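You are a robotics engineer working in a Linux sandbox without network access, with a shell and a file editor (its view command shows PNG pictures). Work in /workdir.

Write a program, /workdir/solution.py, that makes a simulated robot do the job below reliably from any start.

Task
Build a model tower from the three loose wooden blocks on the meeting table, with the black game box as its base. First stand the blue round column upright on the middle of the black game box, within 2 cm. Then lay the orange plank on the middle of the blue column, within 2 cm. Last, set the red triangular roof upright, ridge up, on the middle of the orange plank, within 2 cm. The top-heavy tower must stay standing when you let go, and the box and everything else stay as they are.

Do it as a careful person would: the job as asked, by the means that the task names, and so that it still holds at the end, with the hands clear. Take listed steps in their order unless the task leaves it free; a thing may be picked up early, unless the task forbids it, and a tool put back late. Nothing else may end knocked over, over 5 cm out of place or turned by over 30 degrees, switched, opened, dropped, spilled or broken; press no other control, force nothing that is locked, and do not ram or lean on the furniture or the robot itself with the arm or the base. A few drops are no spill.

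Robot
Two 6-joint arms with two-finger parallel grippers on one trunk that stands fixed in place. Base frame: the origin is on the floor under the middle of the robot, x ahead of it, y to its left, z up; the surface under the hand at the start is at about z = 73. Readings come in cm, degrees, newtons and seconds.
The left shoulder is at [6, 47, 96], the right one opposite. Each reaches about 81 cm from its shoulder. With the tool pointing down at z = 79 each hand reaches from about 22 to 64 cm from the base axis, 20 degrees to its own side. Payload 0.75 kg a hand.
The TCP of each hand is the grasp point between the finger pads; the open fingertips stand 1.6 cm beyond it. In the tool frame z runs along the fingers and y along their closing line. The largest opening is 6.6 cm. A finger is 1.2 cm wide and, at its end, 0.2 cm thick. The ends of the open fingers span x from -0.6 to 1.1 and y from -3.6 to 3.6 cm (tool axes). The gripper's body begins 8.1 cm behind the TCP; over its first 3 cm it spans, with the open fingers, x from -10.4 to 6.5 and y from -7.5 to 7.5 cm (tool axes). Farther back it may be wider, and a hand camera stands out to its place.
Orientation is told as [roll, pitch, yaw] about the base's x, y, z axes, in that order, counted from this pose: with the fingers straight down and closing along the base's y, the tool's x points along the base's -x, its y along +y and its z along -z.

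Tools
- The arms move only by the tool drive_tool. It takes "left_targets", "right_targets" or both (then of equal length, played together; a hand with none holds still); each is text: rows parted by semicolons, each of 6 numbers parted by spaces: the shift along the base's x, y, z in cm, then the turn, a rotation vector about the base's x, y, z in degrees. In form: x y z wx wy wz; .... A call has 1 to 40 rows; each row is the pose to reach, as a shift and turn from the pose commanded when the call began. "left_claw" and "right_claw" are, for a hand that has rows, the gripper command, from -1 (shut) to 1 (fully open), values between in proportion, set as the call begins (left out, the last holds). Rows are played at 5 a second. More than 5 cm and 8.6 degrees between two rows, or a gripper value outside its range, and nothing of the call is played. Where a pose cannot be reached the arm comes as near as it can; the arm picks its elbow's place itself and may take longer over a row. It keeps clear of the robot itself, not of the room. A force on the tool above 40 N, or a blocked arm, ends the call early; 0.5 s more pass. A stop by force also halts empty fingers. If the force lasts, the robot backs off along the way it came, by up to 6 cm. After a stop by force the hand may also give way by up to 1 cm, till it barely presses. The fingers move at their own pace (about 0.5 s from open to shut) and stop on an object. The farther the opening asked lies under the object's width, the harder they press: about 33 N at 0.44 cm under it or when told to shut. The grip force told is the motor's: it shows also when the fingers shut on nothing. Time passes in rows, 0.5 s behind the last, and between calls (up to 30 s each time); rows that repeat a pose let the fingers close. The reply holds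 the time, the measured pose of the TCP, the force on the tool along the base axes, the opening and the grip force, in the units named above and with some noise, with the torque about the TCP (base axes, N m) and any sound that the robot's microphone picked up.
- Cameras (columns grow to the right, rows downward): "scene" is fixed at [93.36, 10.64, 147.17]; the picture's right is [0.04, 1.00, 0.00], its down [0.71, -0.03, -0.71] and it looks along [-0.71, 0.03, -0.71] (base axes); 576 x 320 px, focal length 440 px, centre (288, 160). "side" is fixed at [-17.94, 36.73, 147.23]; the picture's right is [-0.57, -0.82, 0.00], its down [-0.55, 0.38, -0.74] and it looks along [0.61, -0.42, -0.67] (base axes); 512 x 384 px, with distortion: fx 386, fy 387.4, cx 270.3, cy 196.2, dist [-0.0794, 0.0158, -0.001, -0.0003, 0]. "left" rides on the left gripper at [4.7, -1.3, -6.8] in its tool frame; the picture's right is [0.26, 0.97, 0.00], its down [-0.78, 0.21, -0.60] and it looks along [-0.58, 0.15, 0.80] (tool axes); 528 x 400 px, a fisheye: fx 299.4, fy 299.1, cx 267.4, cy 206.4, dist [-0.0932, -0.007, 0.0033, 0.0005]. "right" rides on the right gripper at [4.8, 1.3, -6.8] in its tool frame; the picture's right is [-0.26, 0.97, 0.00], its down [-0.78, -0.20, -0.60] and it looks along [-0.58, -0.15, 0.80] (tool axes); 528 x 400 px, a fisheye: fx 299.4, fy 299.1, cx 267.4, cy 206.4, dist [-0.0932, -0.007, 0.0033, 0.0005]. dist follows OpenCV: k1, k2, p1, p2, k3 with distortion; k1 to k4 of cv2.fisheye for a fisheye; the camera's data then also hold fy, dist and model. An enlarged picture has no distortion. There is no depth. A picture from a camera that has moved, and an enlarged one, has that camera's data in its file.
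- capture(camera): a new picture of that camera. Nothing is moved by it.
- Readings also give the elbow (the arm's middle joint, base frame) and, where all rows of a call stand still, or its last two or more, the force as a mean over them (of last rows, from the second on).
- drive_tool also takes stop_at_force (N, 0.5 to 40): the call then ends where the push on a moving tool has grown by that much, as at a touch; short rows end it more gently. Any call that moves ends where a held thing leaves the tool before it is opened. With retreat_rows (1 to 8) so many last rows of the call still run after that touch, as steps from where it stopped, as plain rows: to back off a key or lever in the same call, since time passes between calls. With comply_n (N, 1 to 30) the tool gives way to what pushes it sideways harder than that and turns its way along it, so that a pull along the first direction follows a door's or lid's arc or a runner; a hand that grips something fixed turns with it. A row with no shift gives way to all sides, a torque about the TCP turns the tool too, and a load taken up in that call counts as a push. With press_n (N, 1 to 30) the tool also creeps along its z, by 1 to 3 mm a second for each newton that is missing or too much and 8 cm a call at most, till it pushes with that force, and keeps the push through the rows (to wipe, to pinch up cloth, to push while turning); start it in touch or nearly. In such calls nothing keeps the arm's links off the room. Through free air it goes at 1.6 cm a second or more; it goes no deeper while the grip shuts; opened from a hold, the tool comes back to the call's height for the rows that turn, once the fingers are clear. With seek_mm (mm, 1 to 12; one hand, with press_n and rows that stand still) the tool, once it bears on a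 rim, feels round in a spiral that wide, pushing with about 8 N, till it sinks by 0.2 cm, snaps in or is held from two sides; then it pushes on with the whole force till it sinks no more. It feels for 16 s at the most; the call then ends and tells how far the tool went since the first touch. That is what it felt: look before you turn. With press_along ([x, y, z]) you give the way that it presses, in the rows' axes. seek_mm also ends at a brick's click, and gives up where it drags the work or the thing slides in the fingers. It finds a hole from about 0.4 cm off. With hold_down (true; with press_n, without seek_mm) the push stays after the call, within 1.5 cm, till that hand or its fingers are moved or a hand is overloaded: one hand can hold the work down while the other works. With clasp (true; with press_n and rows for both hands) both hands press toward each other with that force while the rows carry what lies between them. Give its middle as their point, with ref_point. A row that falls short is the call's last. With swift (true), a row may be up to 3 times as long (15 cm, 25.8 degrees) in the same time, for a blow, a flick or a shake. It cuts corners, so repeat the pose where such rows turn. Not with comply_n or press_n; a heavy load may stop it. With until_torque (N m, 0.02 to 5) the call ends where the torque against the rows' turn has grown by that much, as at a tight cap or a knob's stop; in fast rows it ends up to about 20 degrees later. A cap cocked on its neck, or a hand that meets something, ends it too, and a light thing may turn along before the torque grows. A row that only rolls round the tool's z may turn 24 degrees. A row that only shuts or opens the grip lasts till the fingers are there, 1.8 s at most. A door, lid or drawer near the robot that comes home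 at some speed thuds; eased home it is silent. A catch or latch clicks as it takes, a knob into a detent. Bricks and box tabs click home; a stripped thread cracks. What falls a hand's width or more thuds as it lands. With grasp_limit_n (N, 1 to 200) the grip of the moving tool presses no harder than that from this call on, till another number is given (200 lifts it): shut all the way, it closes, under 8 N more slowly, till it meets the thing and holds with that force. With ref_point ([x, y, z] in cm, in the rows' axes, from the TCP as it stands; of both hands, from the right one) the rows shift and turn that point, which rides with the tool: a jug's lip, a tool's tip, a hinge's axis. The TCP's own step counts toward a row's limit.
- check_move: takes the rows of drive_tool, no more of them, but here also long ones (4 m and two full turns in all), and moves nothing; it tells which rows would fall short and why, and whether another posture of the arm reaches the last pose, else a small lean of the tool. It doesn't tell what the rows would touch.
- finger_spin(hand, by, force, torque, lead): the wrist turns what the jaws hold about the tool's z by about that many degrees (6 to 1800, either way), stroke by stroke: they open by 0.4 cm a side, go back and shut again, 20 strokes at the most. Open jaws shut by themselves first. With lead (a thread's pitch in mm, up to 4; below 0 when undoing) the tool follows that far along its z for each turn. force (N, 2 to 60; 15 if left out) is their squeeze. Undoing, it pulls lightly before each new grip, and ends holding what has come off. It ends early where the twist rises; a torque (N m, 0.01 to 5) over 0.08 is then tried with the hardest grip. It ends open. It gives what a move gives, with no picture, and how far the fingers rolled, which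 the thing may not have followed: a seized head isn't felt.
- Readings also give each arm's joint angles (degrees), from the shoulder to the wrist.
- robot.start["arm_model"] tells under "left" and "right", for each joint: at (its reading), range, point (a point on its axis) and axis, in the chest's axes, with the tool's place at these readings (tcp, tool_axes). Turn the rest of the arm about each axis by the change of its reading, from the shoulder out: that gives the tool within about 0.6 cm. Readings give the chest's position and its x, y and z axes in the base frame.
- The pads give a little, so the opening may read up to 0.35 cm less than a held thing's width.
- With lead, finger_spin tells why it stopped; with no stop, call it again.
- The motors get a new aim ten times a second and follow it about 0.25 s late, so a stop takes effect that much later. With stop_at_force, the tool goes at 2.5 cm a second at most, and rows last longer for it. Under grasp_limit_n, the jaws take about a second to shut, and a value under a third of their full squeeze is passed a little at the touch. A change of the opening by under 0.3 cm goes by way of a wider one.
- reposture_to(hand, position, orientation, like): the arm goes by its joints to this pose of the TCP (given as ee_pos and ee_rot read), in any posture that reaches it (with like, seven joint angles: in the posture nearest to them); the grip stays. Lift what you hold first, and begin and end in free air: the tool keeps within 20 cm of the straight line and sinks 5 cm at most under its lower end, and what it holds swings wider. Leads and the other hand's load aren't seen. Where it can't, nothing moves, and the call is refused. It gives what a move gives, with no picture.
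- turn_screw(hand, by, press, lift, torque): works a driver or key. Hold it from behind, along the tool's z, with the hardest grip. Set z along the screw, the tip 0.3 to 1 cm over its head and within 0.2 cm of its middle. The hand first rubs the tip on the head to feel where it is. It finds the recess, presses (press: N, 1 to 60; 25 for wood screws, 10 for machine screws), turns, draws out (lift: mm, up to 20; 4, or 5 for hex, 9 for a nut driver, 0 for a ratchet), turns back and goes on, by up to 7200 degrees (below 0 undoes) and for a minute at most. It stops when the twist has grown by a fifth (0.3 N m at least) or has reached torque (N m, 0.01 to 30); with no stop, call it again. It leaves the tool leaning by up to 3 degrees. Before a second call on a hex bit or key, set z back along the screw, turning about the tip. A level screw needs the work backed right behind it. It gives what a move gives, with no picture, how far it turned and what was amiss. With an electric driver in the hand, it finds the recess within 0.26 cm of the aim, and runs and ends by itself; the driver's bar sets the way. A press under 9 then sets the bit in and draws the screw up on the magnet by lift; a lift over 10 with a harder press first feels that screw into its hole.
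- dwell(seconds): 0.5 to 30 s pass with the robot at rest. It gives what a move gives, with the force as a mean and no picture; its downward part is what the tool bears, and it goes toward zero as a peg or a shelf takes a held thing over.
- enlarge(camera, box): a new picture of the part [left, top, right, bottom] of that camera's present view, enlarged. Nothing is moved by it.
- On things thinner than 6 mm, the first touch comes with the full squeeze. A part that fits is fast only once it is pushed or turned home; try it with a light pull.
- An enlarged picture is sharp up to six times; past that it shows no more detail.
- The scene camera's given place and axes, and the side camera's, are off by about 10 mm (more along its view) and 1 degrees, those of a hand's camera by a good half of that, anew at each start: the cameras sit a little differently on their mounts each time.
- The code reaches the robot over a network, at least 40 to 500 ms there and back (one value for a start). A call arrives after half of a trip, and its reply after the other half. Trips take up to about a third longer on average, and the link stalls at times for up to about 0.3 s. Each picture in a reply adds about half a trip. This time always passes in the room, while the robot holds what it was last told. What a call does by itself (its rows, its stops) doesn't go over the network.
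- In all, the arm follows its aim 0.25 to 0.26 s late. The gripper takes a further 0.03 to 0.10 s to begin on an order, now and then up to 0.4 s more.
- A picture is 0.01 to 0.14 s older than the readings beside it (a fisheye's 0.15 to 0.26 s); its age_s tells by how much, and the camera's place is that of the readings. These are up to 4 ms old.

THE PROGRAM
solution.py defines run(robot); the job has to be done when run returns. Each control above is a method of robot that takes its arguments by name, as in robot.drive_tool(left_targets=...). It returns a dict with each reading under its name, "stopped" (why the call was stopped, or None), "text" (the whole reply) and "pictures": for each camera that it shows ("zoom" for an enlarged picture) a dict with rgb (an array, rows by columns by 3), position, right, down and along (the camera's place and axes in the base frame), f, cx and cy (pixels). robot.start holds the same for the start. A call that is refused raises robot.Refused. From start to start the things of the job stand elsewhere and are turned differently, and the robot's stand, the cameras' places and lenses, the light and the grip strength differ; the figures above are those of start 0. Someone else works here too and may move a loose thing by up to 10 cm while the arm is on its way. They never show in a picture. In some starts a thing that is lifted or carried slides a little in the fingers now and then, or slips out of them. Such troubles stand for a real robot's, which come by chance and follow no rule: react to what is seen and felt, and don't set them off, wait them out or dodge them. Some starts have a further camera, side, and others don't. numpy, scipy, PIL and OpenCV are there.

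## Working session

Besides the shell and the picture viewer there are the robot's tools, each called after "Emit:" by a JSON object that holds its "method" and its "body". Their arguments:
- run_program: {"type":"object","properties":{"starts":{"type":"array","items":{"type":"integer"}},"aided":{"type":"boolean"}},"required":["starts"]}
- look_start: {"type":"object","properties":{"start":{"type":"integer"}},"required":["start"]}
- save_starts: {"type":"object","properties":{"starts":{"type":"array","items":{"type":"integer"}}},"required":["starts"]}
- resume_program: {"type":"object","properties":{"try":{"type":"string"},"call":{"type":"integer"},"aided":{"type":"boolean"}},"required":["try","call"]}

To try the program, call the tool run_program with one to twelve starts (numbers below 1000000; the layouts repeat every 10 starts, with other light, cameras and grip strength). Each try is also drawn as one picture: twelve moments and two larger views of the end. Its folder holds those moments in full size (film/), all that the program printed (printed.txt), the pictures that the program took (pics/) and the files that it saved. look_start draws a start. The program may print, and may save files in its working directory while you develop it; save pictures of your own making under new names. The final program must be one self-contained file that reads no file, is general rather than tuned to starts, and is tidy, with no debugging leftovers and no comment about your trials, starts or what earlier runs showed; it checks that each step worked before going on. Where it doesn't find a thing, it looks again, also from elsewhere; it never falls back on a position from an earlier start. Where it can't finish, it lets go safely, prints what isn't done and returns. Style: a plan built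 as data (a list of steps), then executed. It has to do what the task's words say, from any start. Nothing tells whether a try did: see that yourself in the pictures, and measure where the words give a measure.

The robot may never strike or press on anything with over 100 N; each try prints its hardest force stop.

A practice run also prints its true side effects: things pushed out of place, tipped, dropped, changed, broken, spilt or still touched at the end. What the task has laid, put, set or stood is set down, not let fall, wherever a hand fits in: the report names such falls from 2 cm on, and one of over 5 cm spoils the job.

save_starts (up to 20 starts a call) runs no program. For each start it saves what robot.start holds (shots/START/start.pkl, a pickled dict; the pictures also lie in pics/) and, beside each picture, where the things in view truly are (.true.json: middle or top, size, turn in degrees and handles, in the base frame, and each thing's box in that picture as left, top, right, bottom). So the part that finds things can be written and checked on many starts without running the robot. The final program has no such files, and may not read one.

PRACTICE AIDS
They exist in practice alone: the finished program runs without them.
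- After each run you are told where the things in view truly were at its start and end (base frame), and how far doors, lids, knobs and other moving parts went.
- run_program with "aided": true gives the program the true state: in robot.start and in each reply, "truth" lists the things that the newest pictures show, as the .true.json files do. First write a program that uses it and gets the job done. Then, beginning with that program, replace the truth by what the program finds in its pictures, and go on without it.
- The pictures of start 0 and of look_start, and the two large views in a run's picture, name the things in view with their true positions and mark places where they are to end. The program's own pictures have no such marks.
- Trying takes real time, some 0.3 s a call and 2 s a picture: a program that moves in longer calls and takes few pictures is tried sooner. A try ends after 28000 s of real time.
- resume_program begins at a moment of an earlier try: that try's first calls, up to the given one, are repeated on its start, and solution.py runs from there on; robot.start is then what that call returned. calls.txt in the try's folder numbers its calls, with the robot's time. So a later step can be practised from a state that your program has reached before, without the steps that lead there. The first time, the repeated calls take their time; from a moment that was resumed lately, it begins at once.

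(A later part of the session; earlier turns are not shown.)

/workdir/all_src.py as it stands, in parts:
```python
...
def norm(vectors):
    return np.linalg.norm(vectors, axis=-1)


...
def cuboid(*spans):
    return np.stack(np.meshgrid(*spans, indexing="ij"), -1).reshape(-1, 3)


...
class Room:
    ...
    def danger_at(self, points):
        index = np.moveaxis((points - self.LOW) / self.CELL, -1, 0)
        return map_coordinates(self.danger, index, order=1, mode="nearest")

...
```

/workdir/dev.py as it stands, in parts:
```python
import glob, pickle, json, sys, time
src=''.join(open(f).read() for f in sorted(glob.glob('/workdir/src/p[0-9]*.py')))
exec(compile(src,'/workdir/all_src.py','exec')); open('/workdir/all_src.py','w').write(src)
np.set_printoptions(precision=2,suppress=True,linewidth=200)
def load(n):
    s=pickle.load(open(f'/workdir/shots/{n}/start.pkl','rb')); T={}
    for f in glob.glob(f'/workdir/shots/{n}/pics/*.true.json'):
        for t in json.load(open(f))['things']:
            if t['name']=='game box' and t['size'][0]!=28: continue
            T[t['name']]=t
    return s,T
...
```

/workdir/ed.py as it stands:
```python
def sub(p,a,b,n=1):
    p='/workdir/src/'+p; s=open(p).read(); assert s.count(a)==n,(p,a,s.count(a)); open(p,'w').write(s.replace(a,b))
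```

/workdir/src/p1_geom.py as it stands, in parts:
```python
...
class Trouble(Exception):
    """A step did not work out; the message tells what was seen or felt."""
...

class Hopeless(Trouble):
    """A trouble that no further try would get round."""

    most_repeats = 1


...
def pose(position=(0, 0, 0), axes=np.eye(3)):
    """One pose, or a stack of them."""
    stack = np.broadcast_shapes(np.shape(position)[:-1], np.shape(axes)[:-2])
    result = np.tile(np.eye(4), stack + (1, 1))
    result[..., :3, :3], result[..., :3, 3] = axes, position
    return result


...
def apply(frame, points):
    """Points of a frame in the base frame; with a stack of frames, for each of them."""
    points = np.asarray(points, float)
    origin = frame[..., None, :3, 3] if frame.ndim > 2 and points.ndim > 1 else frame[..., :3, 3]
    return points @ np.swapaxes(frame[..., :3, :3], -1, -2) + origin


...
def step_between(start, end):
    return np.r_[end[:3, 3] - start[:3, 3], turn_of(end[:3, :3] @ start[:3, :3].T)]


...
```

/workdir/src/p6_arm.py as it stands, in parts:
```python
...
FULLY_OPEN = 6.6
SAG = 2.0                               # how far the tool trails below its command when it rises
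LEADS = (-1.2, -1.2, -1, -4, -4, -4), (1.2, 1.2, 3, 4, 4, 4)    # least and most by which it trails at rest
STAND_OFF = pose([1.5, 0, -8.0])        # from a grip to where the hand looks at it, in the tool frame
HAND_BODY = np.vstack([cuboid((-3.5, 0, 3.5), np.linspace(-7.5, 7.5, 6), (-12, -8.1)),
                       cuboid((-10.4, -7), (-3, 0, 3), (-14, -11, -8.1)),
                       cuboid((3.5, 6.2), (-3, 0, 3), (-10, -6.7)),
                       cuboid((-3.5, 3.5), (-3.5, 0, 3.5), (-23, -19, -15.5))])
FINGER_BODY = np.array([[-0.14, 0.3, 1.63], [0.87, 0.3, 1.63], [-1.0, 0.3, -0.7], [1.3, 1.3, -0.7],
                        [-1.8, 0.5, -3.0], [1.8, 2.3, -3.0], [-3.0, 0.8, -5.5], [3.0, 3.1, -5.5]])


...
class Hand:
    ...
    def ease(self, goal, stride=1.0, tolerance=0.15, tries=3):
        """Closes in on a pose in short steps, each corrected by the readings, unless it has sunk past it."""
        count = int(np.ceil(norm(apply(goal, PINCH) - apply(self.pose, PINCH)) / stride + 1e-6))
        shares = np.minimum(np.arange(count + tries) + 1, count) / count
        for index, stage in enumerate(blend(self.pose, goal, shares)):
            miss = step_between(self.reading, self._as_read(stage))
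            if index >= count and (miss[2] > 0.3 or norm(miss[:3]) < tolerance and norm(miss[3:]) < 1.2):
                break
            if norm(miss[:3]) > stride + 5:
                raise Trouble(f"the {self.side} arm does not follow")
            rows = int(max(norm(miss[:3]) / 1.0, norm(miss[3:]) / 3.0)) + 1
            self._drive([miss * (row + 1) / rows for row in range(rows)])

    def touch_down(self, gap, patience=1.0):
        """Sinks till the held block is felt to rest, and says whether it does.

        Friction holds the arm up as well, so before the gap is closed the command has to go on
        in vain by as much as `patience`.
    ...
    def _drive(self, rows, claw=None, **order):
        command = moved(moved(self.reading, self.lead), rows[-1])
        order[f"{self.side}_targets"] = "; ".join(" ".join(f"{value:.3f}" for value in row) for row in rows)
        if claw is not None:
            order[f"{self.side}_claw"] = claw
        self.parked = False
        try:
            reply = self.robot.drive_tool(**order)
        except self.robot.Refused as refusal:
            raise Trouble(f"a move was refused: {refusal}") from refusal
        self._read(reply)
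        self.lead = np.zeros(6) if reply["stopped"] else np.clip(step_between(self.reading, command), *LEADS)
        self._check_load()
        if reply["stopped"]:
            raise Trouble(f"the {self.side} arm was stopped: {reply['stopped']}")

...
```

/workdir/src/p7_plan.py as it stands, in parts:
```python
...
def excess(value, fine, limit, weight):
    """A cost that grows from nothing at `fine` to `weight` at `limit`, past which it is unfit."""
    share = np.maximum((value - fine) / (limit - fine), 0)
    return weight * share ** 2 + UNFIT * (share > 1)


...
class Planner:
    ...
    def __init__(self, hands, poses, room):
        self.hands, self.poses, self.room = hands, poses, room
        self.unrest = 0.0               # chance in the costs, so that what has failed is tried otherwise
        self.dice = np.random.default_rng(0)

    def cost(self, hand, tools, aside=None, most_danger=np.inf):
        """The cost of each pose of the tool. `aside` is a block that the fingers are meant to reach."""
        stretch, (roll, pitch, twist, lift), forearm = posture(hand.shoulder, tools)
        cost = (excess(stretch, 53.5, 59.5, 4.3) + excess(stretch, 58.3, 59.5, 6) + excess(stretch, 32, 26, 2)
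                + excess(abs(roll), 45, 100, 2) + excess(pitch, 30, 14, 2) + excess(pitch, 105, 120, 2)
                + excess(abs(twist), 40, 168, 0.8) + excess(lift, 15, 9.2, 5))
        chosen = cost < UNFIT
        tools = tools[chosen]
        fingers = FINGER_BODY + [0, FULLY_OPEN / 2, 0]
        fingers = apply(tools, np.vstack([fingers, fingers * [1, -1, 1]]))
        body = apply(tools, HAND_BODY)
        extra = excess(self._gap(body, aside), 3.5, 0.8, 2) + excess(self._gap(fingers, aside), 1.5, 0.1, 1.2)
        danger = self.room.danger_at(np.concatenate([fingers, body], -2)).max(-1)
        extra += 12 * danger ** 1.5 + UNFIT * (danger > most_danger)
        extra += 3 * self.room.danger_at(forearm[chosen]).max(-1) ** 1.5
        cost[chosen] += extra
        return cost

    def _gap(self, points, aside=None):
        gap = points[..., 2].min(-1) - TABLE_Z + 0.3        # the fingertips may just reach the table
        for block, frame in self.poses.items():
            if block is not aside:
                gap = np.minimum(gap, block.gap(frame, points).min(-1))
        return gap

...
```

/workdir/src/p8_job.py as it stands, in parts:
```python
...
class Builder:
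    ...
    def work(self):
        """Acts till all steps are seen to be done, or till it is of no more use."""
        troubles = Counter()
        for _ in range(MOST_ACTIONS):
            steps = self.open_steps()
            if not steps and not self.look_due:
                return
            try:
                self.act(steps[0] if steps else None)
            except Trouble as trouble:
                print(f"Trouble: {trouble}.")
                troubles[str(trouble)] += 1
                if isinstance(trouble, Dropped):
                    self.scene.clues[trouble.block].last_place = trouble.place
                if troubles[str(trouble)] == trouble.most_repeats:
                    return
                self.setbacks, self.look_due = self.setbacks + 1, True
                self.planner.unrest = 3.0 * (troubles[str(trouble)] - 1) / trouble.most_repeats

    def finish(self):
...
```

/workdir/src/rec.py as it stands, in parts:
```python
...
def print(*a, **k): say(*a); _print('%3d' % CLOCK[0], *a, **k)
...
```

```bash
cd /workdir; cat > t_tmp.py <<'EOF'
from dev import *
out=pickle.load(open('/tmp/leads.pkl','rb'))
good=[o for o in out if o[0][:3] in ('010','013','014','022') and o[0]!='022_start89']
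A=np.array([o[2:] for o in good]); m=A[:,0]<=3
print(m.sum(),'xy',np.percentile(norm(A[m,2:4]),[50,90,99,99.9,100]),'z',np.percentile(A[m,4],[0,.1,1,10,50,90,99,99.9,100]),'fz',np.percentile(A[m,5],[0,1,50,90,99,99.9,100]))
for o in good:
    if o[2]<=3 and (o[6]<-1.3 or o[7]>13): print(o[0],o[1],np.array(o[2:]))
print()
for o in out:
    if (o[0]=='022_start89' and 62<=o[1]<=70) or (o[0]=='021_start82' and 82<=o[1]<=87) or (o[0]=='021_start83' and 68<=o[1]<=72): print(o[0],o[1],np.array(o[2:]))
EOF
python t_tmp.py | head -70; grep -v "eased\|route" runs/022_start85/dbg.txt | cut -c1-200 | grep -B8 -A3 "did not close"; for s in 80 81 85; do grep "LEG\|shut\|PUT\|touch" runs/022_start$s/dbg.txt | cut -c1-160; done
```

```text
2780 xy [0.32 0.61 0.78 0.93 0.97] z [-3.52 -2.45 -1.19 -0.76 -0.2   0.41  1.79  2.97  3.28] fz [-10.2   -5.28   4.6    6.1    8.94  16.69  18.4 ]
010_start47 57 [ 1.    0.2   0.4  -0.47 -0.51 14.9  74.79]
010_start47 58 [ 1.    0.16  0.38 -0.57 -0.63 16.6  74.79]
010_start47 59 [ 1.    0.16  0.35 -0.68 -0.75 17.9  74.79]
013_start62 113 [ 1.    0.2   0.17 -0.16 -1.15 13.8  75.75]
013_start62 114 [ 1.    0.2   0.12 -0.1  -1.34 15.   75.74]
013_start62 115 [ 1.    0.2   0.05 -0.03 -1.51 17.   75.71]
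013_start63 121 [ 1.    0.2  -0.28  0.15 -1.47  7.5  84.81]
013_start63 174 [ 1.    0.2  -0.39  0.   -1.33  7.1  86.86]
014_start21 111 [ 1.    0.4  -0.1   0.19 -1.63 11.5  83.71]
014_start21 112 [ 1.    0.4  -0.2   0.29 -2.   12.8  83.68]
014_start21 113 [ 1.    0.4  -0.27  0.42 -2.36 13.9  83.64]
014_start21 114 [ 1.    0.4  -0.35  0.5  -2.76 15.3  83.64]
014_start21 115 [ 1.    0.4  -0.41  0.56 -3.12 16.4  83.6 ]
014_start21 116 [ 1.    0.4  -0.46  0.69 -3.52 18.4  83.6 ]

021_start82 82 [ 1.    0.52  0.52 -0.05 -0.17  4.2  75.19]
021_start82 83 [ 1.    0.5   0.5  -0.01 -0.22  3.9  75.2 ]
021_start82 84 [ 1.    0.52  0.56  0.06 -0.21  4.8  75.19]
021_start82 85 [ 1.    0.5   0.81  0.46 -0.17  4.2  75.12]
021_start82 86 [ 1.    0.96  1.2   1.31 -0.12  4.9  75.15]
021_start82 87 [ 1.    0.86  1.58  2.05 -0.05  0.9  75.06]
021_start83 68 [ 2.    1.    0.55  0.    0.42  5.   75.36]
021_start83 69 [ 1.    0.93  0.63  0.22  0.41  3.8  75.38]
021_start83 70 [ 1.    0.57  0.86  0.74  0.43  5.8  75.34]
021_start83 71 [ 2.    1.11  1.31  1.74  0.48  6.9  75.32]
021_start83 72 [ 5.   10.1   0.27 -0.25  2.3  -6.1  82.51]
022_start89 62 [ 1.    0.95  0.18 -0.37 -0.26  5.3  76.98]
022_start89 63 [ 2.    1.23  0.1  -0.24 -0.7   8.6  76.2 ]
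022_start89 64 [ 2.    1.4  -0.49 -0.13 -1.77 17.5  75.88]
022_start89 65 [ 2.    1.23 -1.11  0.03 -2.74 22.6  75.77]
022_start89 66 [ 2.    1.16 -1.77  0.2  -3.67 29.3  75.74]
022_start89 67 [ 2.    1.15 -2.43  0.37 -4.59 35.5  75.73]
022_start89 70 [ 1.    0.54 -2.68  0.53 -5.09 -1.5  75.78]
125 LEG carry red roof right cost 5.6 along 2 skew -32 [ 23.4 -17.9  74.1] yaw -167 lean 37 d 43.8 q [  21.   73. -158.   37.] 
129    look r lid  roll 1.6 off [-0.4  0.4  0.1] [ 1.2  0.8 -1.1] sd 0.78 
129      inspect red roof True credit 0.92 shown 1.00 pinch [ 3.48 -2.82  9.41] err [-0.51  0.12  0.05] tilt 0.0/0
143    look r lid  roll 1.6 off [-0.5  0.5  0.2] [ 1.4  1.1 -1.2] sd 0.69 
143      inspect red roof True credit 0.97 shown 1.00 pinch [-1.94  0.37  4.07] err [-0.43  0.18  0.05] tilt 0.0/0
148    look r lid  roll 1.8 off [-0.6  0.5  0.2] [ 1.2  1.  -1.1] sd 0.62 
148      inspect red roof True credit 0.99 shown 1.00 pinch [-1.86  0.33  1.03] err [-0.41  0.2   0.05] tilt 0.0/0
149    shut 0.0
151 Trouble: the fingers did not close on the red roof.
158 survey {'me box': ([35.5, 6.8, 77.0], 128, 0), 'column': ([35.6, 6.6, 77.0], 149, 0), 'd roof': ([28.0, -19.3, 73.0], 28, 0), ' plank': ([35.5, 6.3, 82.0], -2, 0)} cpu 59
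158 LEG carry red roof right cost 1.5 along 0 skew 0 [ 28.  -19.3  74.5] yaw -152 lean 30 d 45.1 q [   9.   73. -167.   38.] 
161    look r lid  roll 1.9 off [-0.5  0.5  0.1] [ 1.4  0.8 -1. ] sd 0.71 
  0 LEG carry blue column left cost 0.2 along 0 skew 0 [43.1 24.4 75.6] yaw -80 lean 22 d 38.7 q [-38.  32.  89.  49.] 
 22 LEG carry blue column left cost 0.1 along 0 skew 0 [50.9 28.7 75.6] yaw 10 lean 23 d 42.2 q [ 30.  28. -62.  45.] 
 47    shut 3.45
 65    touch_down True gap 0.53 moved [ 0.08 -0.06 -0.42 -0.28 -0.1   0.15]
 69   PUT [0.19, inf, inf]
 69 LEG carry orange plank left cost 5.3 along 3 skew 0 [48.4 16.  73.9] yaw 45 lean 15 d 52.0 q [ 18.  58. -97.  29.] 
 91    shut 3.9
113    touch_down True gap 0.12 moved [ 0.    0.   -0.05  0.06  0.07  0.01]
117   PUT [0.19, 0.45, inf]
117 LEG carry red roof right cost 6.0 along 2 skew 0 [ 27.8 -11.4  74. ] yaw 46 lean -15 d 47.4 q [ 3. 64. 10. 36.] 
140    shut 3.9
166    touch_down True gap 0.77 moved [ 0.13  0.19 -0.74  0.46 -0.23 -0.14]
170   PUT [0.19, 0.45, 0.29]
  0 LEG carry blue column right cost 0.8 along 0 skew 0 [43.9  6.9 75.7] yaw 30 lean 37 d 54.8 q [-35.  33.  55.  22.] 
 26    shut 3.43
 43    touch_down True gap 0.63 moved [ 0.04  0.07 -0.59  0.06 -0.19  0.11]
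 47   PUT [0.28, inf, inf]
 47 LEG carry orange plank left cost 6.4 along 2 skew -32 [51.7 15.5 74.2] yaw -167 lean -37 d 48.0 q [56. 39. 78. 31.] 
 67    shut 3.98
 90    touch_down True gap 0.53 moved [ 0.06 -0.04 -0.62 -0.34 -0.22 -0.02]
 94   PUT [0.28, 0.27, inf]
 94 LEG carry red roof right cost 2.0 along 0 skew -32 [ 26.  -14.7  74.5] yaw -158 lean 30 d 46.7 q [  15.   74. -159.   36.] 
117    shut 3.9
141    touch_down True gap 0.20 moved [ 0.04  0.05 -0.09  0.11  0.05  0.11]
145   PUT [0.28, 0.27, 0.07]
  0 LEG carry blue column left cost 0.0 along 0 skew 0 [41.6 23.1 75.5] yaw 0 lean -0 d 43.1 q [ -0.  46. -34.  45.] 
 23 LEG carry blue column left cost 0.0 along 0 skew 0 [48.  19.2 75.5] yaw -20 lean 0 d 50.7 q [  0.  57. -13.  34.] 
 43    shut 3.46
 67    touch_down True gap 0.26 moved [ 0.15 -0.18 -0.3  -0.32 -0.27 -0.01]
 71   PUT [0.19, inf, inf]
 71 LEG carry orange plank left cost 4.9 along 3 skew -32 [56.4 20.9 74.1] yaw 14 lean 15 d 53.0 q [ 14.  50. -53.  27.] 
 95    shut 3.93
121    touch_down True gap 0.38 moved [ 0.09 -0.22 -0.32 -0.63 -0.38 -0.27]
125   PUT [0.19, 0.34, inf]
125 LEG carry red roof right cost 5.6 along 2 skew -32 [ 23.4 -17.9  74.1] yaw -167 lean 37 d 43.8 q [  21.   73. -158.   37.] 
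149    shut 0.0
158 LEG carry red roof right cost 1.5 along 0 skew 0 [ 28.  -19.3  74.5] yaw -152 lean 30 d 45.1 q [   9.   73. -167.   38.] 
178    shut 3.89
207    touch_down True gap 0.44 moved [ 0.03  0.03 -0.52  0.22 -0.22  0.06]
211   PUT [0.19, 0.34, 0.13]
```

```bash
cd /workdir; cat > /tmp/e.py <<'EOF'
from ed import sub
sub('p1_geom.py','''class Hopeless(Trouble):''','''class Blocked(Trouble):
    """A hand has been stopped in some pose."""

    def __init__(self, hand, reason):
        super().__init__(f"the {hand.side} arm was stopped: {reason}")
        self.tool = hand.pose


class Hopeless(Trouble):''')
sub('p6_arm.py','''LEADS = (-1.2, -1.2, -1, -4, -4, -4), (1.2, 1.2, 3, 4, 4, 4)    # least and most by which it trails at rest
''','')
sub('p6_arm.py','''FINGER_BODY = np.array([[-0.14, 0.3, 1.63], [0.87, 0.3, 1.63], [-1.0, 0.3, -0.7], [1.3, 1.3, -0.7],
                        [-1.8, 0.5, -3.0], [1.8, 2.3, -3.0], [-3.0, 0.8, -5.5], [3.0, 3.1, -5.5]])
''','''OPEN_FINGERS = np.linspace(cuboid((-0.14, 0.36, 0.87), (-3.6, -3.3, 3.3, 3.6), (1.63,)),
                           cuboid((-2.8, 0, 2.6), (-6.5, -4.1, 4.1, 6.5), (-5.5,)), 9).reshape(-1, 3)
''')
sub('p6_arm.py','''            self._drive([miss * (row + 1) / rows for row in range(rows)])
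''','''            self._drive([miss * (row + 1) / rows for row in range(rows)])
            if norm(self.lead[:2]) > 1.5 or self.lead[2] < -1.8:
                self._drive(np.outer([0.5, 1], -self.lead))
                self.lead = np.zeros(6)
                raise Blocked(self, "it lags by more than the joints' friction explains")
''')
sub('p6_arm.py','''np.clip(step_between(self.reading, command), *LEADS)''','''np.clip(step_between(self.reading, command), -5, 5)''')
sub('p6_arm.py','''            raise Trouble(f"the {self.side} arm was stopped: {reply['stopped']}")''','''            raise Blocked(self, reply["stopped"])''')
sub('p7_plan.py','''        self.dice = np.random.default_rng(0)
''','''        self.dice = np.random.default_rng(0)
        self.bumps = []                 # poses in which a hand was stopped
''')
sub('p7_plan.py','''        fingers = FINGER_BODY + [0, FULLY_OPEN / 2, 0]
        fingers = apply(tools, np.vstack([fingers, fingers * [1, -1, 1]]))
        body = apply(tools, HAND_BODY)
        extra = excess(self._gap(body, aside), 3.5, 0.8, 2) + excess(self._gap(fingers, aside), 1.5, 0.1, 1.2)
        danger = self.room.danger_at(np.concatenate([fingers, body], -2)).max(-1)
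''','''        fingers, body = apply(tools, OPEN_FINGERS), apply(tools, HAND_BODY)
        extra = excess(self._gap(body, aside), 3.5, 0.8, 2) + excess(self._gap(fingers, aside), 1.3, 0.1, 4)
        for bump in self.bumps:
            extra += excess(norm(body - apply(bump, HAND_BODY)).max(-1), 9, -1, 10)
        danger = self.room.danger_at(np.concatenate([fingers[..., ::5, :], body], -2)).max(-1)
''')
sub('p7_plan.py','''TABLE_Z + 0.3        # the''','''TABLE_Z + 0.5        # the''')
sub('p8_job.py','''                troubles[str(trouble)] += 1
                if isinstance(trouble, Dropped):
                    self.scene.clues[trouble.block].last_place = trouble.place
                if troubles[str(trouble)] == trouble.most_repeats:
                    return
                self.setbacks, self.look_due = self.setbacks + 1, True
                self.planner.unrest = 3.0 * (troubles[str(trouble)] - 1) / trouble.most_repeats
''','''                kind = str(trouble).split(":")[0]
                troubles[kind] += 1
                if isinstance(trouble, Dropped):
                    self.scene.clues[trouble.block].last_place = trouble.place
                if isinstance(trouble, Blocked):
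                    self.planner.bumps.append(trouble.tool)
                if troubles[kind] == trouble.most_repeats:
                    return
                self.setbacks, self.look_due = self.setbacks + 1, True
                self.planner.unrest = 3.0 * (troubles[kind] - 1) / trouble.most_repeats
''')
EOF
PYTHONPATH=. python /tmp/e.py; ./mk.sh; cat t_plan.py; cat t_mc4.py
```

```text
1874 solution.py
from dev import *
rooms={**pickle.load(open('rooms0.pkl','rb')),**pickle.load(open('rooms20.pkl','rb'))}
def desc(h,t):
    st,an,_=posture(h.shoulder,t); yaw=bearing(t[:3,1])-90; lean=np.degrees(np.arcsin(t[:3,2]@rot([0,0,yaw])[:,0]))
    return f'yaw {wrap(yaw):.0f} lean {lean:.0f} d {st:.1f} q {np.round(an)}'
def setup(n):
    s,T=load(n); R=Room(); R.free,R.taken,R.wood,R.danger,P=rooms[n]; P={NB[k]:v for k,v in P.items()}
    hands=[Hand(FakeRobot(s),h) for h in('left','right')]
    for h in hands: h.reading=hand_pose([25,38*h.sign,101],-55*h.sign,0)
    return Planner(hands,P,R),P
def build(pl,P,b,base,quiet=False):
    out=[]
    for i in range(4):
        t=time.time()
        try:
            if b.on_side(P[b]):
                leg=pl.nudge(b); out.append(f'nudge {leg.cost:.1f}'); P[b]=b.resting(0,[*P[b][:2,3],73],bearing(P[b][:3,0])); continue
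            leg=pl.next_leg(b,base)
            h=leg.hand; tool=P[b]@leg.grip; t1=time.time()-t
            skew=wrap(bearing(leg.grip[:3,1])-90,180) if not b.round else 0
            r=pl.route(h,tool@STAND_OFF); h.reading=tool; h.load=b; h.hold=inverse(leg.grip); del P[b]
            f=pl.best_place(h,*pl.places(b,base)) if leg.spot is None else pl.best_place(h,b.alike(leg.spot))
            put=f@leg.grip
            r2=pl.route(h,moved(put,HOVER*UP))
        except Trouble as e:
            out.append('TROUBLE '+str(e)[:20]); P[b]=pl.places(b,base)[0][0]
            for h in pl.hands: h.load=None
            if not quiet: print(out)
            break
        out.append(f'{h.side[0]} {leg.cost:.1f}'+('' if leg.spot is None else f' relay tilt {tilt_of(leg.spot[:3,2]):.0f}')+f' t{t1:.0f}')
        if not quiet: print(f'  {b.name[-6:]} {h.side[0]} cost {leg.cost:.1f} skew {skew:.0f} along {abs(apply(leg.grip,PINCH)[0]):.0f} take: {desc(h,tool)} | put: {desc(h,put)}',
              '' if leg.spot is None else f'RELAY {leg.spot[:2,3]}', f'rel {wrap(bearing(f[:3,0])-bearing(P[base][:3,0]),180):.0f}' if b is ROOF else '',
              f'| z {apply(r2,PINCH)[:,2].max():.0f} t {t1:.1f} {time.time()-t:.1f}',flush=True)
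        P[b]=b.settled(f,apply(f,b.corners)[:,2].min()); h.load=None; h.reading=put@STAND_OFF
        if leg.spot is None: break
    return out
if __name__=='__main__':
  for n in map(int,sys.argv[1:]):
    pl,P=setup(n); print('start',n)
    for b,base in((COLUMN,BOX),(PLANK,COLUMN),(ROOF,PLANK)): build(pl,P,b,base)
from t_mc2 import *
for n in map(int,sys.argv[1:]):
  for b in (COLUMN,ROOF):
    rng=np.random.default_rng(n); pl,P=setup(n); pl.room.wood=binary_fill_holes(pl.room.wood|binary_closing(pl.room.wood,iterations=3))
    if b is ROOF: P[COLUMN]=pl.places(COLUMN,BOX)[0][0]; P[PLANK]=pl.places(PLANK,COLUMN)[0][0]
    f0=P[b]; bad=[]; N=0
    for k in range(60):
        r,a=rng.uniform(5,10),rng.uniform(0,6.283); f=moved(f0,[r*np.cos(a),r*np.sin(a),0,0,0,rng.uniform(-12,12)])
        if any(o.gap(g,apply(f,b.cores)).min()<1.5 for o,g in P.items() if o is not b): continue
        if not pl.room.on_table(apply(f,b.corners)).all(): continue
        P[b]=f; N+=1
        grips,gc=pl.grips(b); c=(pl._costs(b,f,grips,False)+gc).min()
        if c>=12: bad.append(f'({f[0,3]:.0f},{f[1,3]:.0f}) g{BOX.gap(P[BOX],apply(f,b.cores)).min():.1f} {c:.0f};')
    print(n,b.name,f'{len(bad)}/{N}',*sorted(bad),flush=True)
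```

```bash
cd /workdir; export OMP_NUM_THREADS=1; sed 's#/workdir/src/p#/workdir/src_v5/p#; s#all_src.py#all_src5.py#g' dev.py > dev5.py; sed 's/from dev import/from dev5 import/' t_plan.py > t_plan5.py; (python t_plan5.py $(seq 0 9) > a.txt 2>&1 & python t_plan.py $(seq 0 9) > b.txt 2>&1; wait); paste -d'\n' a.txt b.txt | cut -c1-200
```

```text
start 0
start 0
  column l cost 0.2 skew 0 along 0 take: yaw -80 lean 22 d 38.6 q [-38.  32.  89.] | put: yaw -72 lean 22 d 53.1 q [-13.  45.  33.]   | z 84 t 0.2 1.1
  column l cost 0.2 skew 0 along 0 take: yaw -80 lean 22 d 38.6 q [-38.  32.  89.  49.] | put: yaw -72 lean 22 d 53.1 q [-13.  45.  33.  32.]   | z 84 t 0.3 1.7
   plank l cost 1.1 skew 0 along 0 take: yaw 42 lean 22 d 51.7 q [ 27.  57. -99.] | put: yaw -32 lean 22 d 53.3 q [ 11.  48. -27.]   | z 87 t 1.1 2.0
   plank l cost 1.1 skew 0 along 0 take: yaw 42 lean 22 d 51.7 q [ 27.  57. -99.  29.] | put: yaw -32 lean 22 d 53.3 q [ 11.  48. -27.  36.]   | z 87 t 1.8 3.2
  d roof r cost 2.6 skew 0 along 0 take: yaw 42 lean -22 d 47.7 q [ 6. 71. 12.] | put: yaw -162 lean -22 d 55.1 q [ -16.   58. -135.]  rel 50 | z 89 t 0.6 1.5
  d roof r cost 3.0 skew 0 along 0 take: yaw 42 lean -22 d 47.7 q [ 6. 71. 12. 35.] | put: yaw -162 lean -22 d 55.1 q [ -16.   58. -135.   34.]  rel 50 | z 89 t 1.0 2.4
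start 1
start 1
  column r cost 1.0 skew 0 along 0 take: yaw 40 lean 37 d 54.2 q [-26.  26.  39.] | put: yaw 65 lean 38 d 51.1 q [ 37.  30. -57.]   | z 84 t 0.1 1.0
  column r cost 0.9 skew 0 along 0 take: yaw 30 lean 37 d 55.1 q [-34.  33.  55.  21.] | put: yaw 15 lean 38 d 51.4 q [-39.  32.  61.  33.]   | z 84 t 0.2 1.5
   plank l cost 4.3 skew 0 along 0 take: yaw 45 lean 37 d 54.3 q [  42.   66. -111.] | put: yaw -45 lean 38 d 58.1 q [ 4. 40. -7.]   | z 87 t 0.6 1.6
   plank l cost 5.4 skew 0 along 0 take: yaw 45 lean 37 d 54.3 q [  42.   66. -111.   21.] | put: yaw -45 lean 37 d 58.1 q [ 4. 40. -7. 21.]   | z 87 t 22.8 24.2
  d roof r cost 3.1 skew 0 along 0 take: yaw 45 lean -22 d 46.4 q [ 4. 69.  9.] | put: yaw -155 lean -22 d 55.0 q [  -9.   53. -157.]  rel 70 | z 89 t 0.4 1.3
  d roof r cost 3.5 skew 0 along 0 take: yaw 45 lean -22 d 46.4 q [ 4. 69.  9. 37.] | put: yaw -165 lean -23 d 55.6 q [ -13.   57. -144.   33.]  rel 60 | z 89 t 0.6 1.9
start 2
start 2
  column r cost 3.3 skew 0 along 0 take: yaw 50 lean 37 d 56.6 q [ 3. 28. -5.] | put: yaw 73 lean 38 d 46.2 q [ 52.  32. -83.]   | z 84 t 0.1 1.0
  column r cost 6.2 skew 0 along 0 take: yaw 50 lean 37 d 56.6 q [ 3. 28. -5. 18.] | put: yaw 73 lean 38 d 46.2 q [ 52.  32. -83.  41.]   | z 84 t 4.6 5.9
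   plank l cost 8.6 skew -12 along 0 take: yaw 35 lean 22 d 57.0 q [ 24.  65. -87.] | put: yaw -102 lean 22 d 42.1 q [-35.  31.  78.] RELAY [30.  6.]  | z 78 t 13.7 14.6
   plank l cost 8.6 skew -12 along 0 take: yaw 35 lean 22 d 57.0 q [ 24.  65. -87.  18.] | put: yaw -102 lean 22 d 42.1 q [-35.  31.  78.  43.] RELAY [30.  6.]  | z 78 t 21.7 23.0
   plank r cost 0.4 skew 0 along 0 take: yaw 90 lean 15 d 53.6 q [  9.  47. -32.] | put: yaw 83 lean 15 d 53.0 q [ 13.  60. -53.]   | z 87 t 1.0 1.9
   plank r cost 0.3 skew 0 along 0 take: yaw 90 lean 15 d 53.6 q [  9.  47. -32.  26.] | put: yaw 83 lean 15 d 53.0 q [ 13.  60. -53.  37.]   | z 87 t 1.7 3.0
  d roof r cost 0.6 skew 0 along 0 take: yaw 46 lean -15 d 44.5 q [ 2. 61.  6.] | put: yaw -97 lean -15 d 52.9 q [ 13.  62. 127.]  rel 0 | z 89 t 0.6 1.4
  d roof r cost 0.4 skew 0 along 0 take: yaw 46 lean -15 d 44.5 q [ 2. 61.  6. 41.] | put: yaw -97 lean -15 d 52.9 q [ 13.  62. 127.  40.]  rel 0 | z 89 t 0.9 2.2
start 3
start 3
  column l cost 0.7 skew 0 along 0 take: yaw 50 lean 30 d 37.1 q [  48.   42. -123.] | put: yaw -40 lean 30 d 54.6 q [  6.  36. -10.]   | z 83 t 0.1 0.9
  column l cost 0.7 skew 0 along 0 take: yaw 50 lean 30 d 37.1 q [  48.   42. -123.   49.] | put: yaw -40 lean 30 d 54.6 q [  6.  36. -10.  28.]   | z 83 t 0.2 1.5
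   plank l cost 4.8 skew -22 along 0 take: yaw 24 lean 30 d 55.0 q [ 34.  51. -79.] | put: yaw -42 lean 30 d 54.9 q [ 3. 41. -7.]   | z 87 t 0.6 1.5
   plank l cost 4.8 skew -22 along 0 take: yaw 24 lean 30 d 55.0 q [ 34.  51. -79.  21.] | put: yaw -42 lean 30 d 54.9 q [ 3. 41. -7. 31.]   | z 87 t 1.1 2.4
  d roof l cost 2.0 skew 0 along 0 take: yaw -135 lean 37 d 55.8 q [-43.  59.  96.] | put: yaw -30 lean 38 d 53.1 q [ 21.  34. -33.]  rel -10 | z 89 t 0.3 1.2
  d roof l cost 1.9 skew 0 along 0 take: yaw -135 lean 37 d 55.8 q [-43.  59.  96.  18.] | put: yaw -30 lean 38 d 53.1 q [ 21.  34. -33.  36.]  rel -10 | z 89 t 0.6 1.9
start 4
start 4
  column r cost 1.2 skew 0 along 0 take: yaw 40 lean 37 d 54.6 q [-23.  26.  34.] | put: yaw 103 lean 38 d 40.9 q [  51.   51. -118.]   | z 84 t 0.1 1.0
  column r cost 1.2 skew 0 along 0 take: yaw 40 lean 37 d 54.6 q [-23.  26.  34.  22.] | put: yaw 103 lean 38 d 40.9 q [  51.   51. -118.   48.]   | z 84 t 0.3 1.6
   plank r cost 1.3 skew 0 along 0 take: yaw 1 lean 38 d 54.0 q [-35.  28.  54.] | put: yaw -17 lean 38 d 38.8 q [-53.  45. 109.]   | z 87 t 1.4 2.2
   plank r cost 1.2 skew 0 along 0 take: yaw 1 lean 38 d 54.0 q [-35.  28.  54.  22.] | put: yaw -17 lean 38 d 38.8 q [-53.  45. 109.  56.]   | z 87 t 2.5 3.8
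  d roof r cost 1.2 skew 0 along 0 take: yaw -179 lean 22 d 37.0 q [  20.   53. -149.] | put: yaw -17 lean 22 d 41.5 q [-27.  49.  80.]  rel 0 | z 89 t 0.8 1.6
  d roof r cost 1.1 skew 0 along 0 take: yaw -179 lean 22 d 37.0 q [  20.   53. -149.   49.] | put: yaw -17 lean 22 d 41.5 q [-27.  49.  80.  59.]  rel 0 | z 89 t 1.3 2.7
start 5
start 5
  column l cost 0.0 skew 0 along 0 take: yaw -0 lean -0 d 43.3 q [ -0.  46. -34.] | put: yaw -2 lean 0 d 51.0 q [  0.  62. -52.]   | z 83 t 0.2 1.0
  column l cost 0.0 skew 0 along 0 take: yaw -0 lean -0 d 43.3 q [ -0.  46. -34.  45.] | put: yaw -2 lean 0 d 51.0 q [  0.  62. -52.  38.]   | z 83 t 0.3 1.5
   plank l cost 1.0 skew 0 along 0 take: yaw 45 lean 22 d 55.4 q [ 25.  63. -95.] | put: yaw -22 lean 22 d 44.7 q [ 21.  40. -52.]   | z 87 t 1.6 2.5
   plank l cost 1.0 skew 0 along 0 take: yaw 45 lean 22 d 55.4 q [ 25.  63. -95.  22.] | put: yaw -22 lean 22 d 44.7 q [ 21.  40. -52.  51.]   | z 87 t 3.0 4.3
  d roof r cost 3.0 skew 0 along 0 take: yaw 44 lean -22 d 43.0 q [ 4. 65.  7.] | put: yaw -152 lean -22 d 54.5 q [ -16.   56. -135.]  rel 50 | z 89 t 0.9 1.7
  d roof r cost 3.4 skew 0 along 0 take: yaw 44 lean -22 d 43.0 q [ 4. 65.  7. 42.] | put: yaw -152 lean -22 d 54.5 q [ -16.   56. -135.   35.]  rel 50 | z 89 t 1.6 2.9
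start 6
start 6
  column l cost 1.6 skew 0 along 0 take: yaw 40 lean 37 d 48.3 q [  48.   55. -115.] | put: yaw -46 lean 38 d 56.0 q [ 3. 30. -5.]   | z 83 t 0.1 0.9
  column l cost 1.6 skew 0 along 0 take: yaw 40 lean 37 d 48.3 q [  48.   55. -115.   33.] | put: yaw -46 lean 38 d 56.0 q [ 3. 30. -5. 23.]   | z 83 t 0.2 1.4
   plank l cost 6.9 skew -32 along 0 take: yaw 11 lean 38 d 55.8 q [ 41.  42. -72.] | put: yaw -48 lean 38 d 56.3 q [ 1. 35. -1.]   | z 87 t 4.1 4.9
   plank l cost 6.9 skew -32 along 0 take: yaw 11 lean 38 d 55.8 q [ 41.  42. -72.  18.] | put: yaw -48 lean 38 d 56.3 q [ 1. 35. -1. 26.]   | z 87 t 6.4 7.8
  d roof r cost 1.5 skew 0 along 0 take: yaw 44 lean -30 d 47.7 q [ 3. 78.  4.] | put: yaw -166 lean -30 d 54.2 q [ -22.   48. -134.]  rel 30 | z 89 t 0.3 1.1
  d roof r cost 1.7 skew 0 along 0 take: yaw 44 lean -30 d 47.7 q [ 3. 78.  4. 34.] | put: yaw -176 lean -30 d 55.4 q [ -26.   55. -122.   32.]  rel 20 | z 89 t 0.6 1.8
start 7
start 7
  column l cost 0.6 skew 0 along 0 take: yaw -80 lean -30 d 52.2 q [24. 77. 42.] | put: yaw 174 lean -30 d 53.4 q [ 29.  45. 118.]   | z 83 t 0.1 0.9
  column l cost 0.6 skew 0 along 0 take: yaw -80 lean -30 d 52.2 q [24. 77. 42. 28.] | put: yaw 174 lean -30 d 53.4 q [ 29.  45. 118.  30.]   | z 83 t 0.2 1.4
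   plank l cost 0.8 skew 0 along 0 take: yaw 45 lean 22 d 36.2 q [  41.   35. -111.] | put: yaw -36 lean 22 d 54.4 q [  4.  49. -10.]   | z 87 t 0.7 1.5
   plank l cost 0.8 skew 0 along 0 take: yaw 45 lean 22 d 36.2 q [  41.   35. -111.   50.] | put: yaw -36 lean 22 d 54.4 q [  4.  49. -10.  33.]   | z 87 t 1.1 2.6
  d roof l cost 5.1 skew -12 along 0 take: yaw -146 lean 37 d 49.7 q [-46.  58. 116.] | put: yaw -58 lean 38 d 50.1 q [-24.  29.  36.]  rel -10 | z 89 t 7.6 8.5
  d roof l cost 5.9 skew -32 along 0 take: yaw -166 lean 37 d 53.8 q [-37.  74. 123.  23.] | put: yaw -48 lean 38 d 49.7 q [-9. 26. 13. 42.]  rel 20 | z 89 t 12.7 14.0
start 8
start 8
  column r cost 1.4 skew 0 along 0 take: yaw 60 lean 30 d 55.5 q [  7.  35. -12.] | put: yaw 72 lean 30 d 42.4 q [ 41.  30. -73.]   | z 84 t 0.1 0.9
  column r cost 1.6 skew 0 along 0 take: yaw 70 lean 30 d 55.9 q [ 16.  38. -30.  21.] | put: yaw 72 lean 30 d 42.4 q [ 41.  30. -73.  48.]   | z 84 t 0.2 1.5
   plank r cost 5.0 skew 0 along 0 take: yaw 0 lean 45 d 56.8 q [-48.  33.  69.] | put: yaw -38 lean 45 d 49.4 q [-49.  70. 117.]   | z 87 t 1.3 2.1
   plank r cost 5.2 skew 0 along 0 take: yaw 0 lean 45 d 56.8 q [-48.  33.  69.  14.] | put: yaw -38 lean 45 d 49.4 q [-49.  70. 117.  38.]   | z 87 t 19.2 20.6
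  d roof r cost 1.2 skew 0 along 0 take: yaw 179 lean 23 d 35.2 q [  22.   50. -149.] | put: yaw -38 lean 22 d 50.2 q [-25.  67.  96.]  rel 0 | z 89 t 0.7 1.6
  d roof r cost 1.1 skew 0 along 0 take: yaw 179 lean 23 d 35.2 q [  22.   50. -149.   51.] | put: yaw -38 lean 22 d 50.2 q [-25.  67.  96.  45.]  rel 0 | z 89 t 1.2 2.5
start 9
start 9
  column l cost 1.1 skew 0 along 0 take: yaw 50 lean 38 d 40.3 q [  47.   55. -134.] | put: yaw -44 lean 38 d 54.2 q [ 21.  30. -32.]   | z 84 t 0.2 1.0
  column l cost 1.1 skew 0 along 0 take: yaw 50 lean 38 d 40.3 q [  47.   55. -134.   44.] | put: yaw -44 lean 38 d 54.2 q [ 21.  30. -32.  27.]   | z 84 t 0.3 1.5
   plank l cost 3.7 skew 0 along 0 take: yaw 46 lean 30 d 52.7 q [  34.   64. -112.] | put: yaw -54 lean 30 d 56.4 q [ 3. 44. -6.]   | z 87 t 1.4 2.3
   plank l cost 3.7 skew 0 along 0 take: yaw 46 lean 30 d 52.7 q [  34.   64. -112.   26.] | put: yaw -54 lean 30 d 56.4 q [ 3. 44. -6. 27.]   | z 87 t 2.3 3.6
  d roof r cost 0.3 skew 0 along 0 take: yaw 46 lean -15 d 34.6 q [-4. 47. -8.] | put: yaw -54 lean -15 d 52.2 q [16. 70. 89.]  rel 0 | z 89 t 0.8 1.6
  d roof r cost 0.2 skew 0 along 0 take: yaw 46 lean -15 d 34.6 q [-4. 47. -8. 53.] | put: yaw -54 lean -15 d 52.2 q [16. 70. 89. 41.]  rel 0 | z 89 t 1.3 2.5
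```

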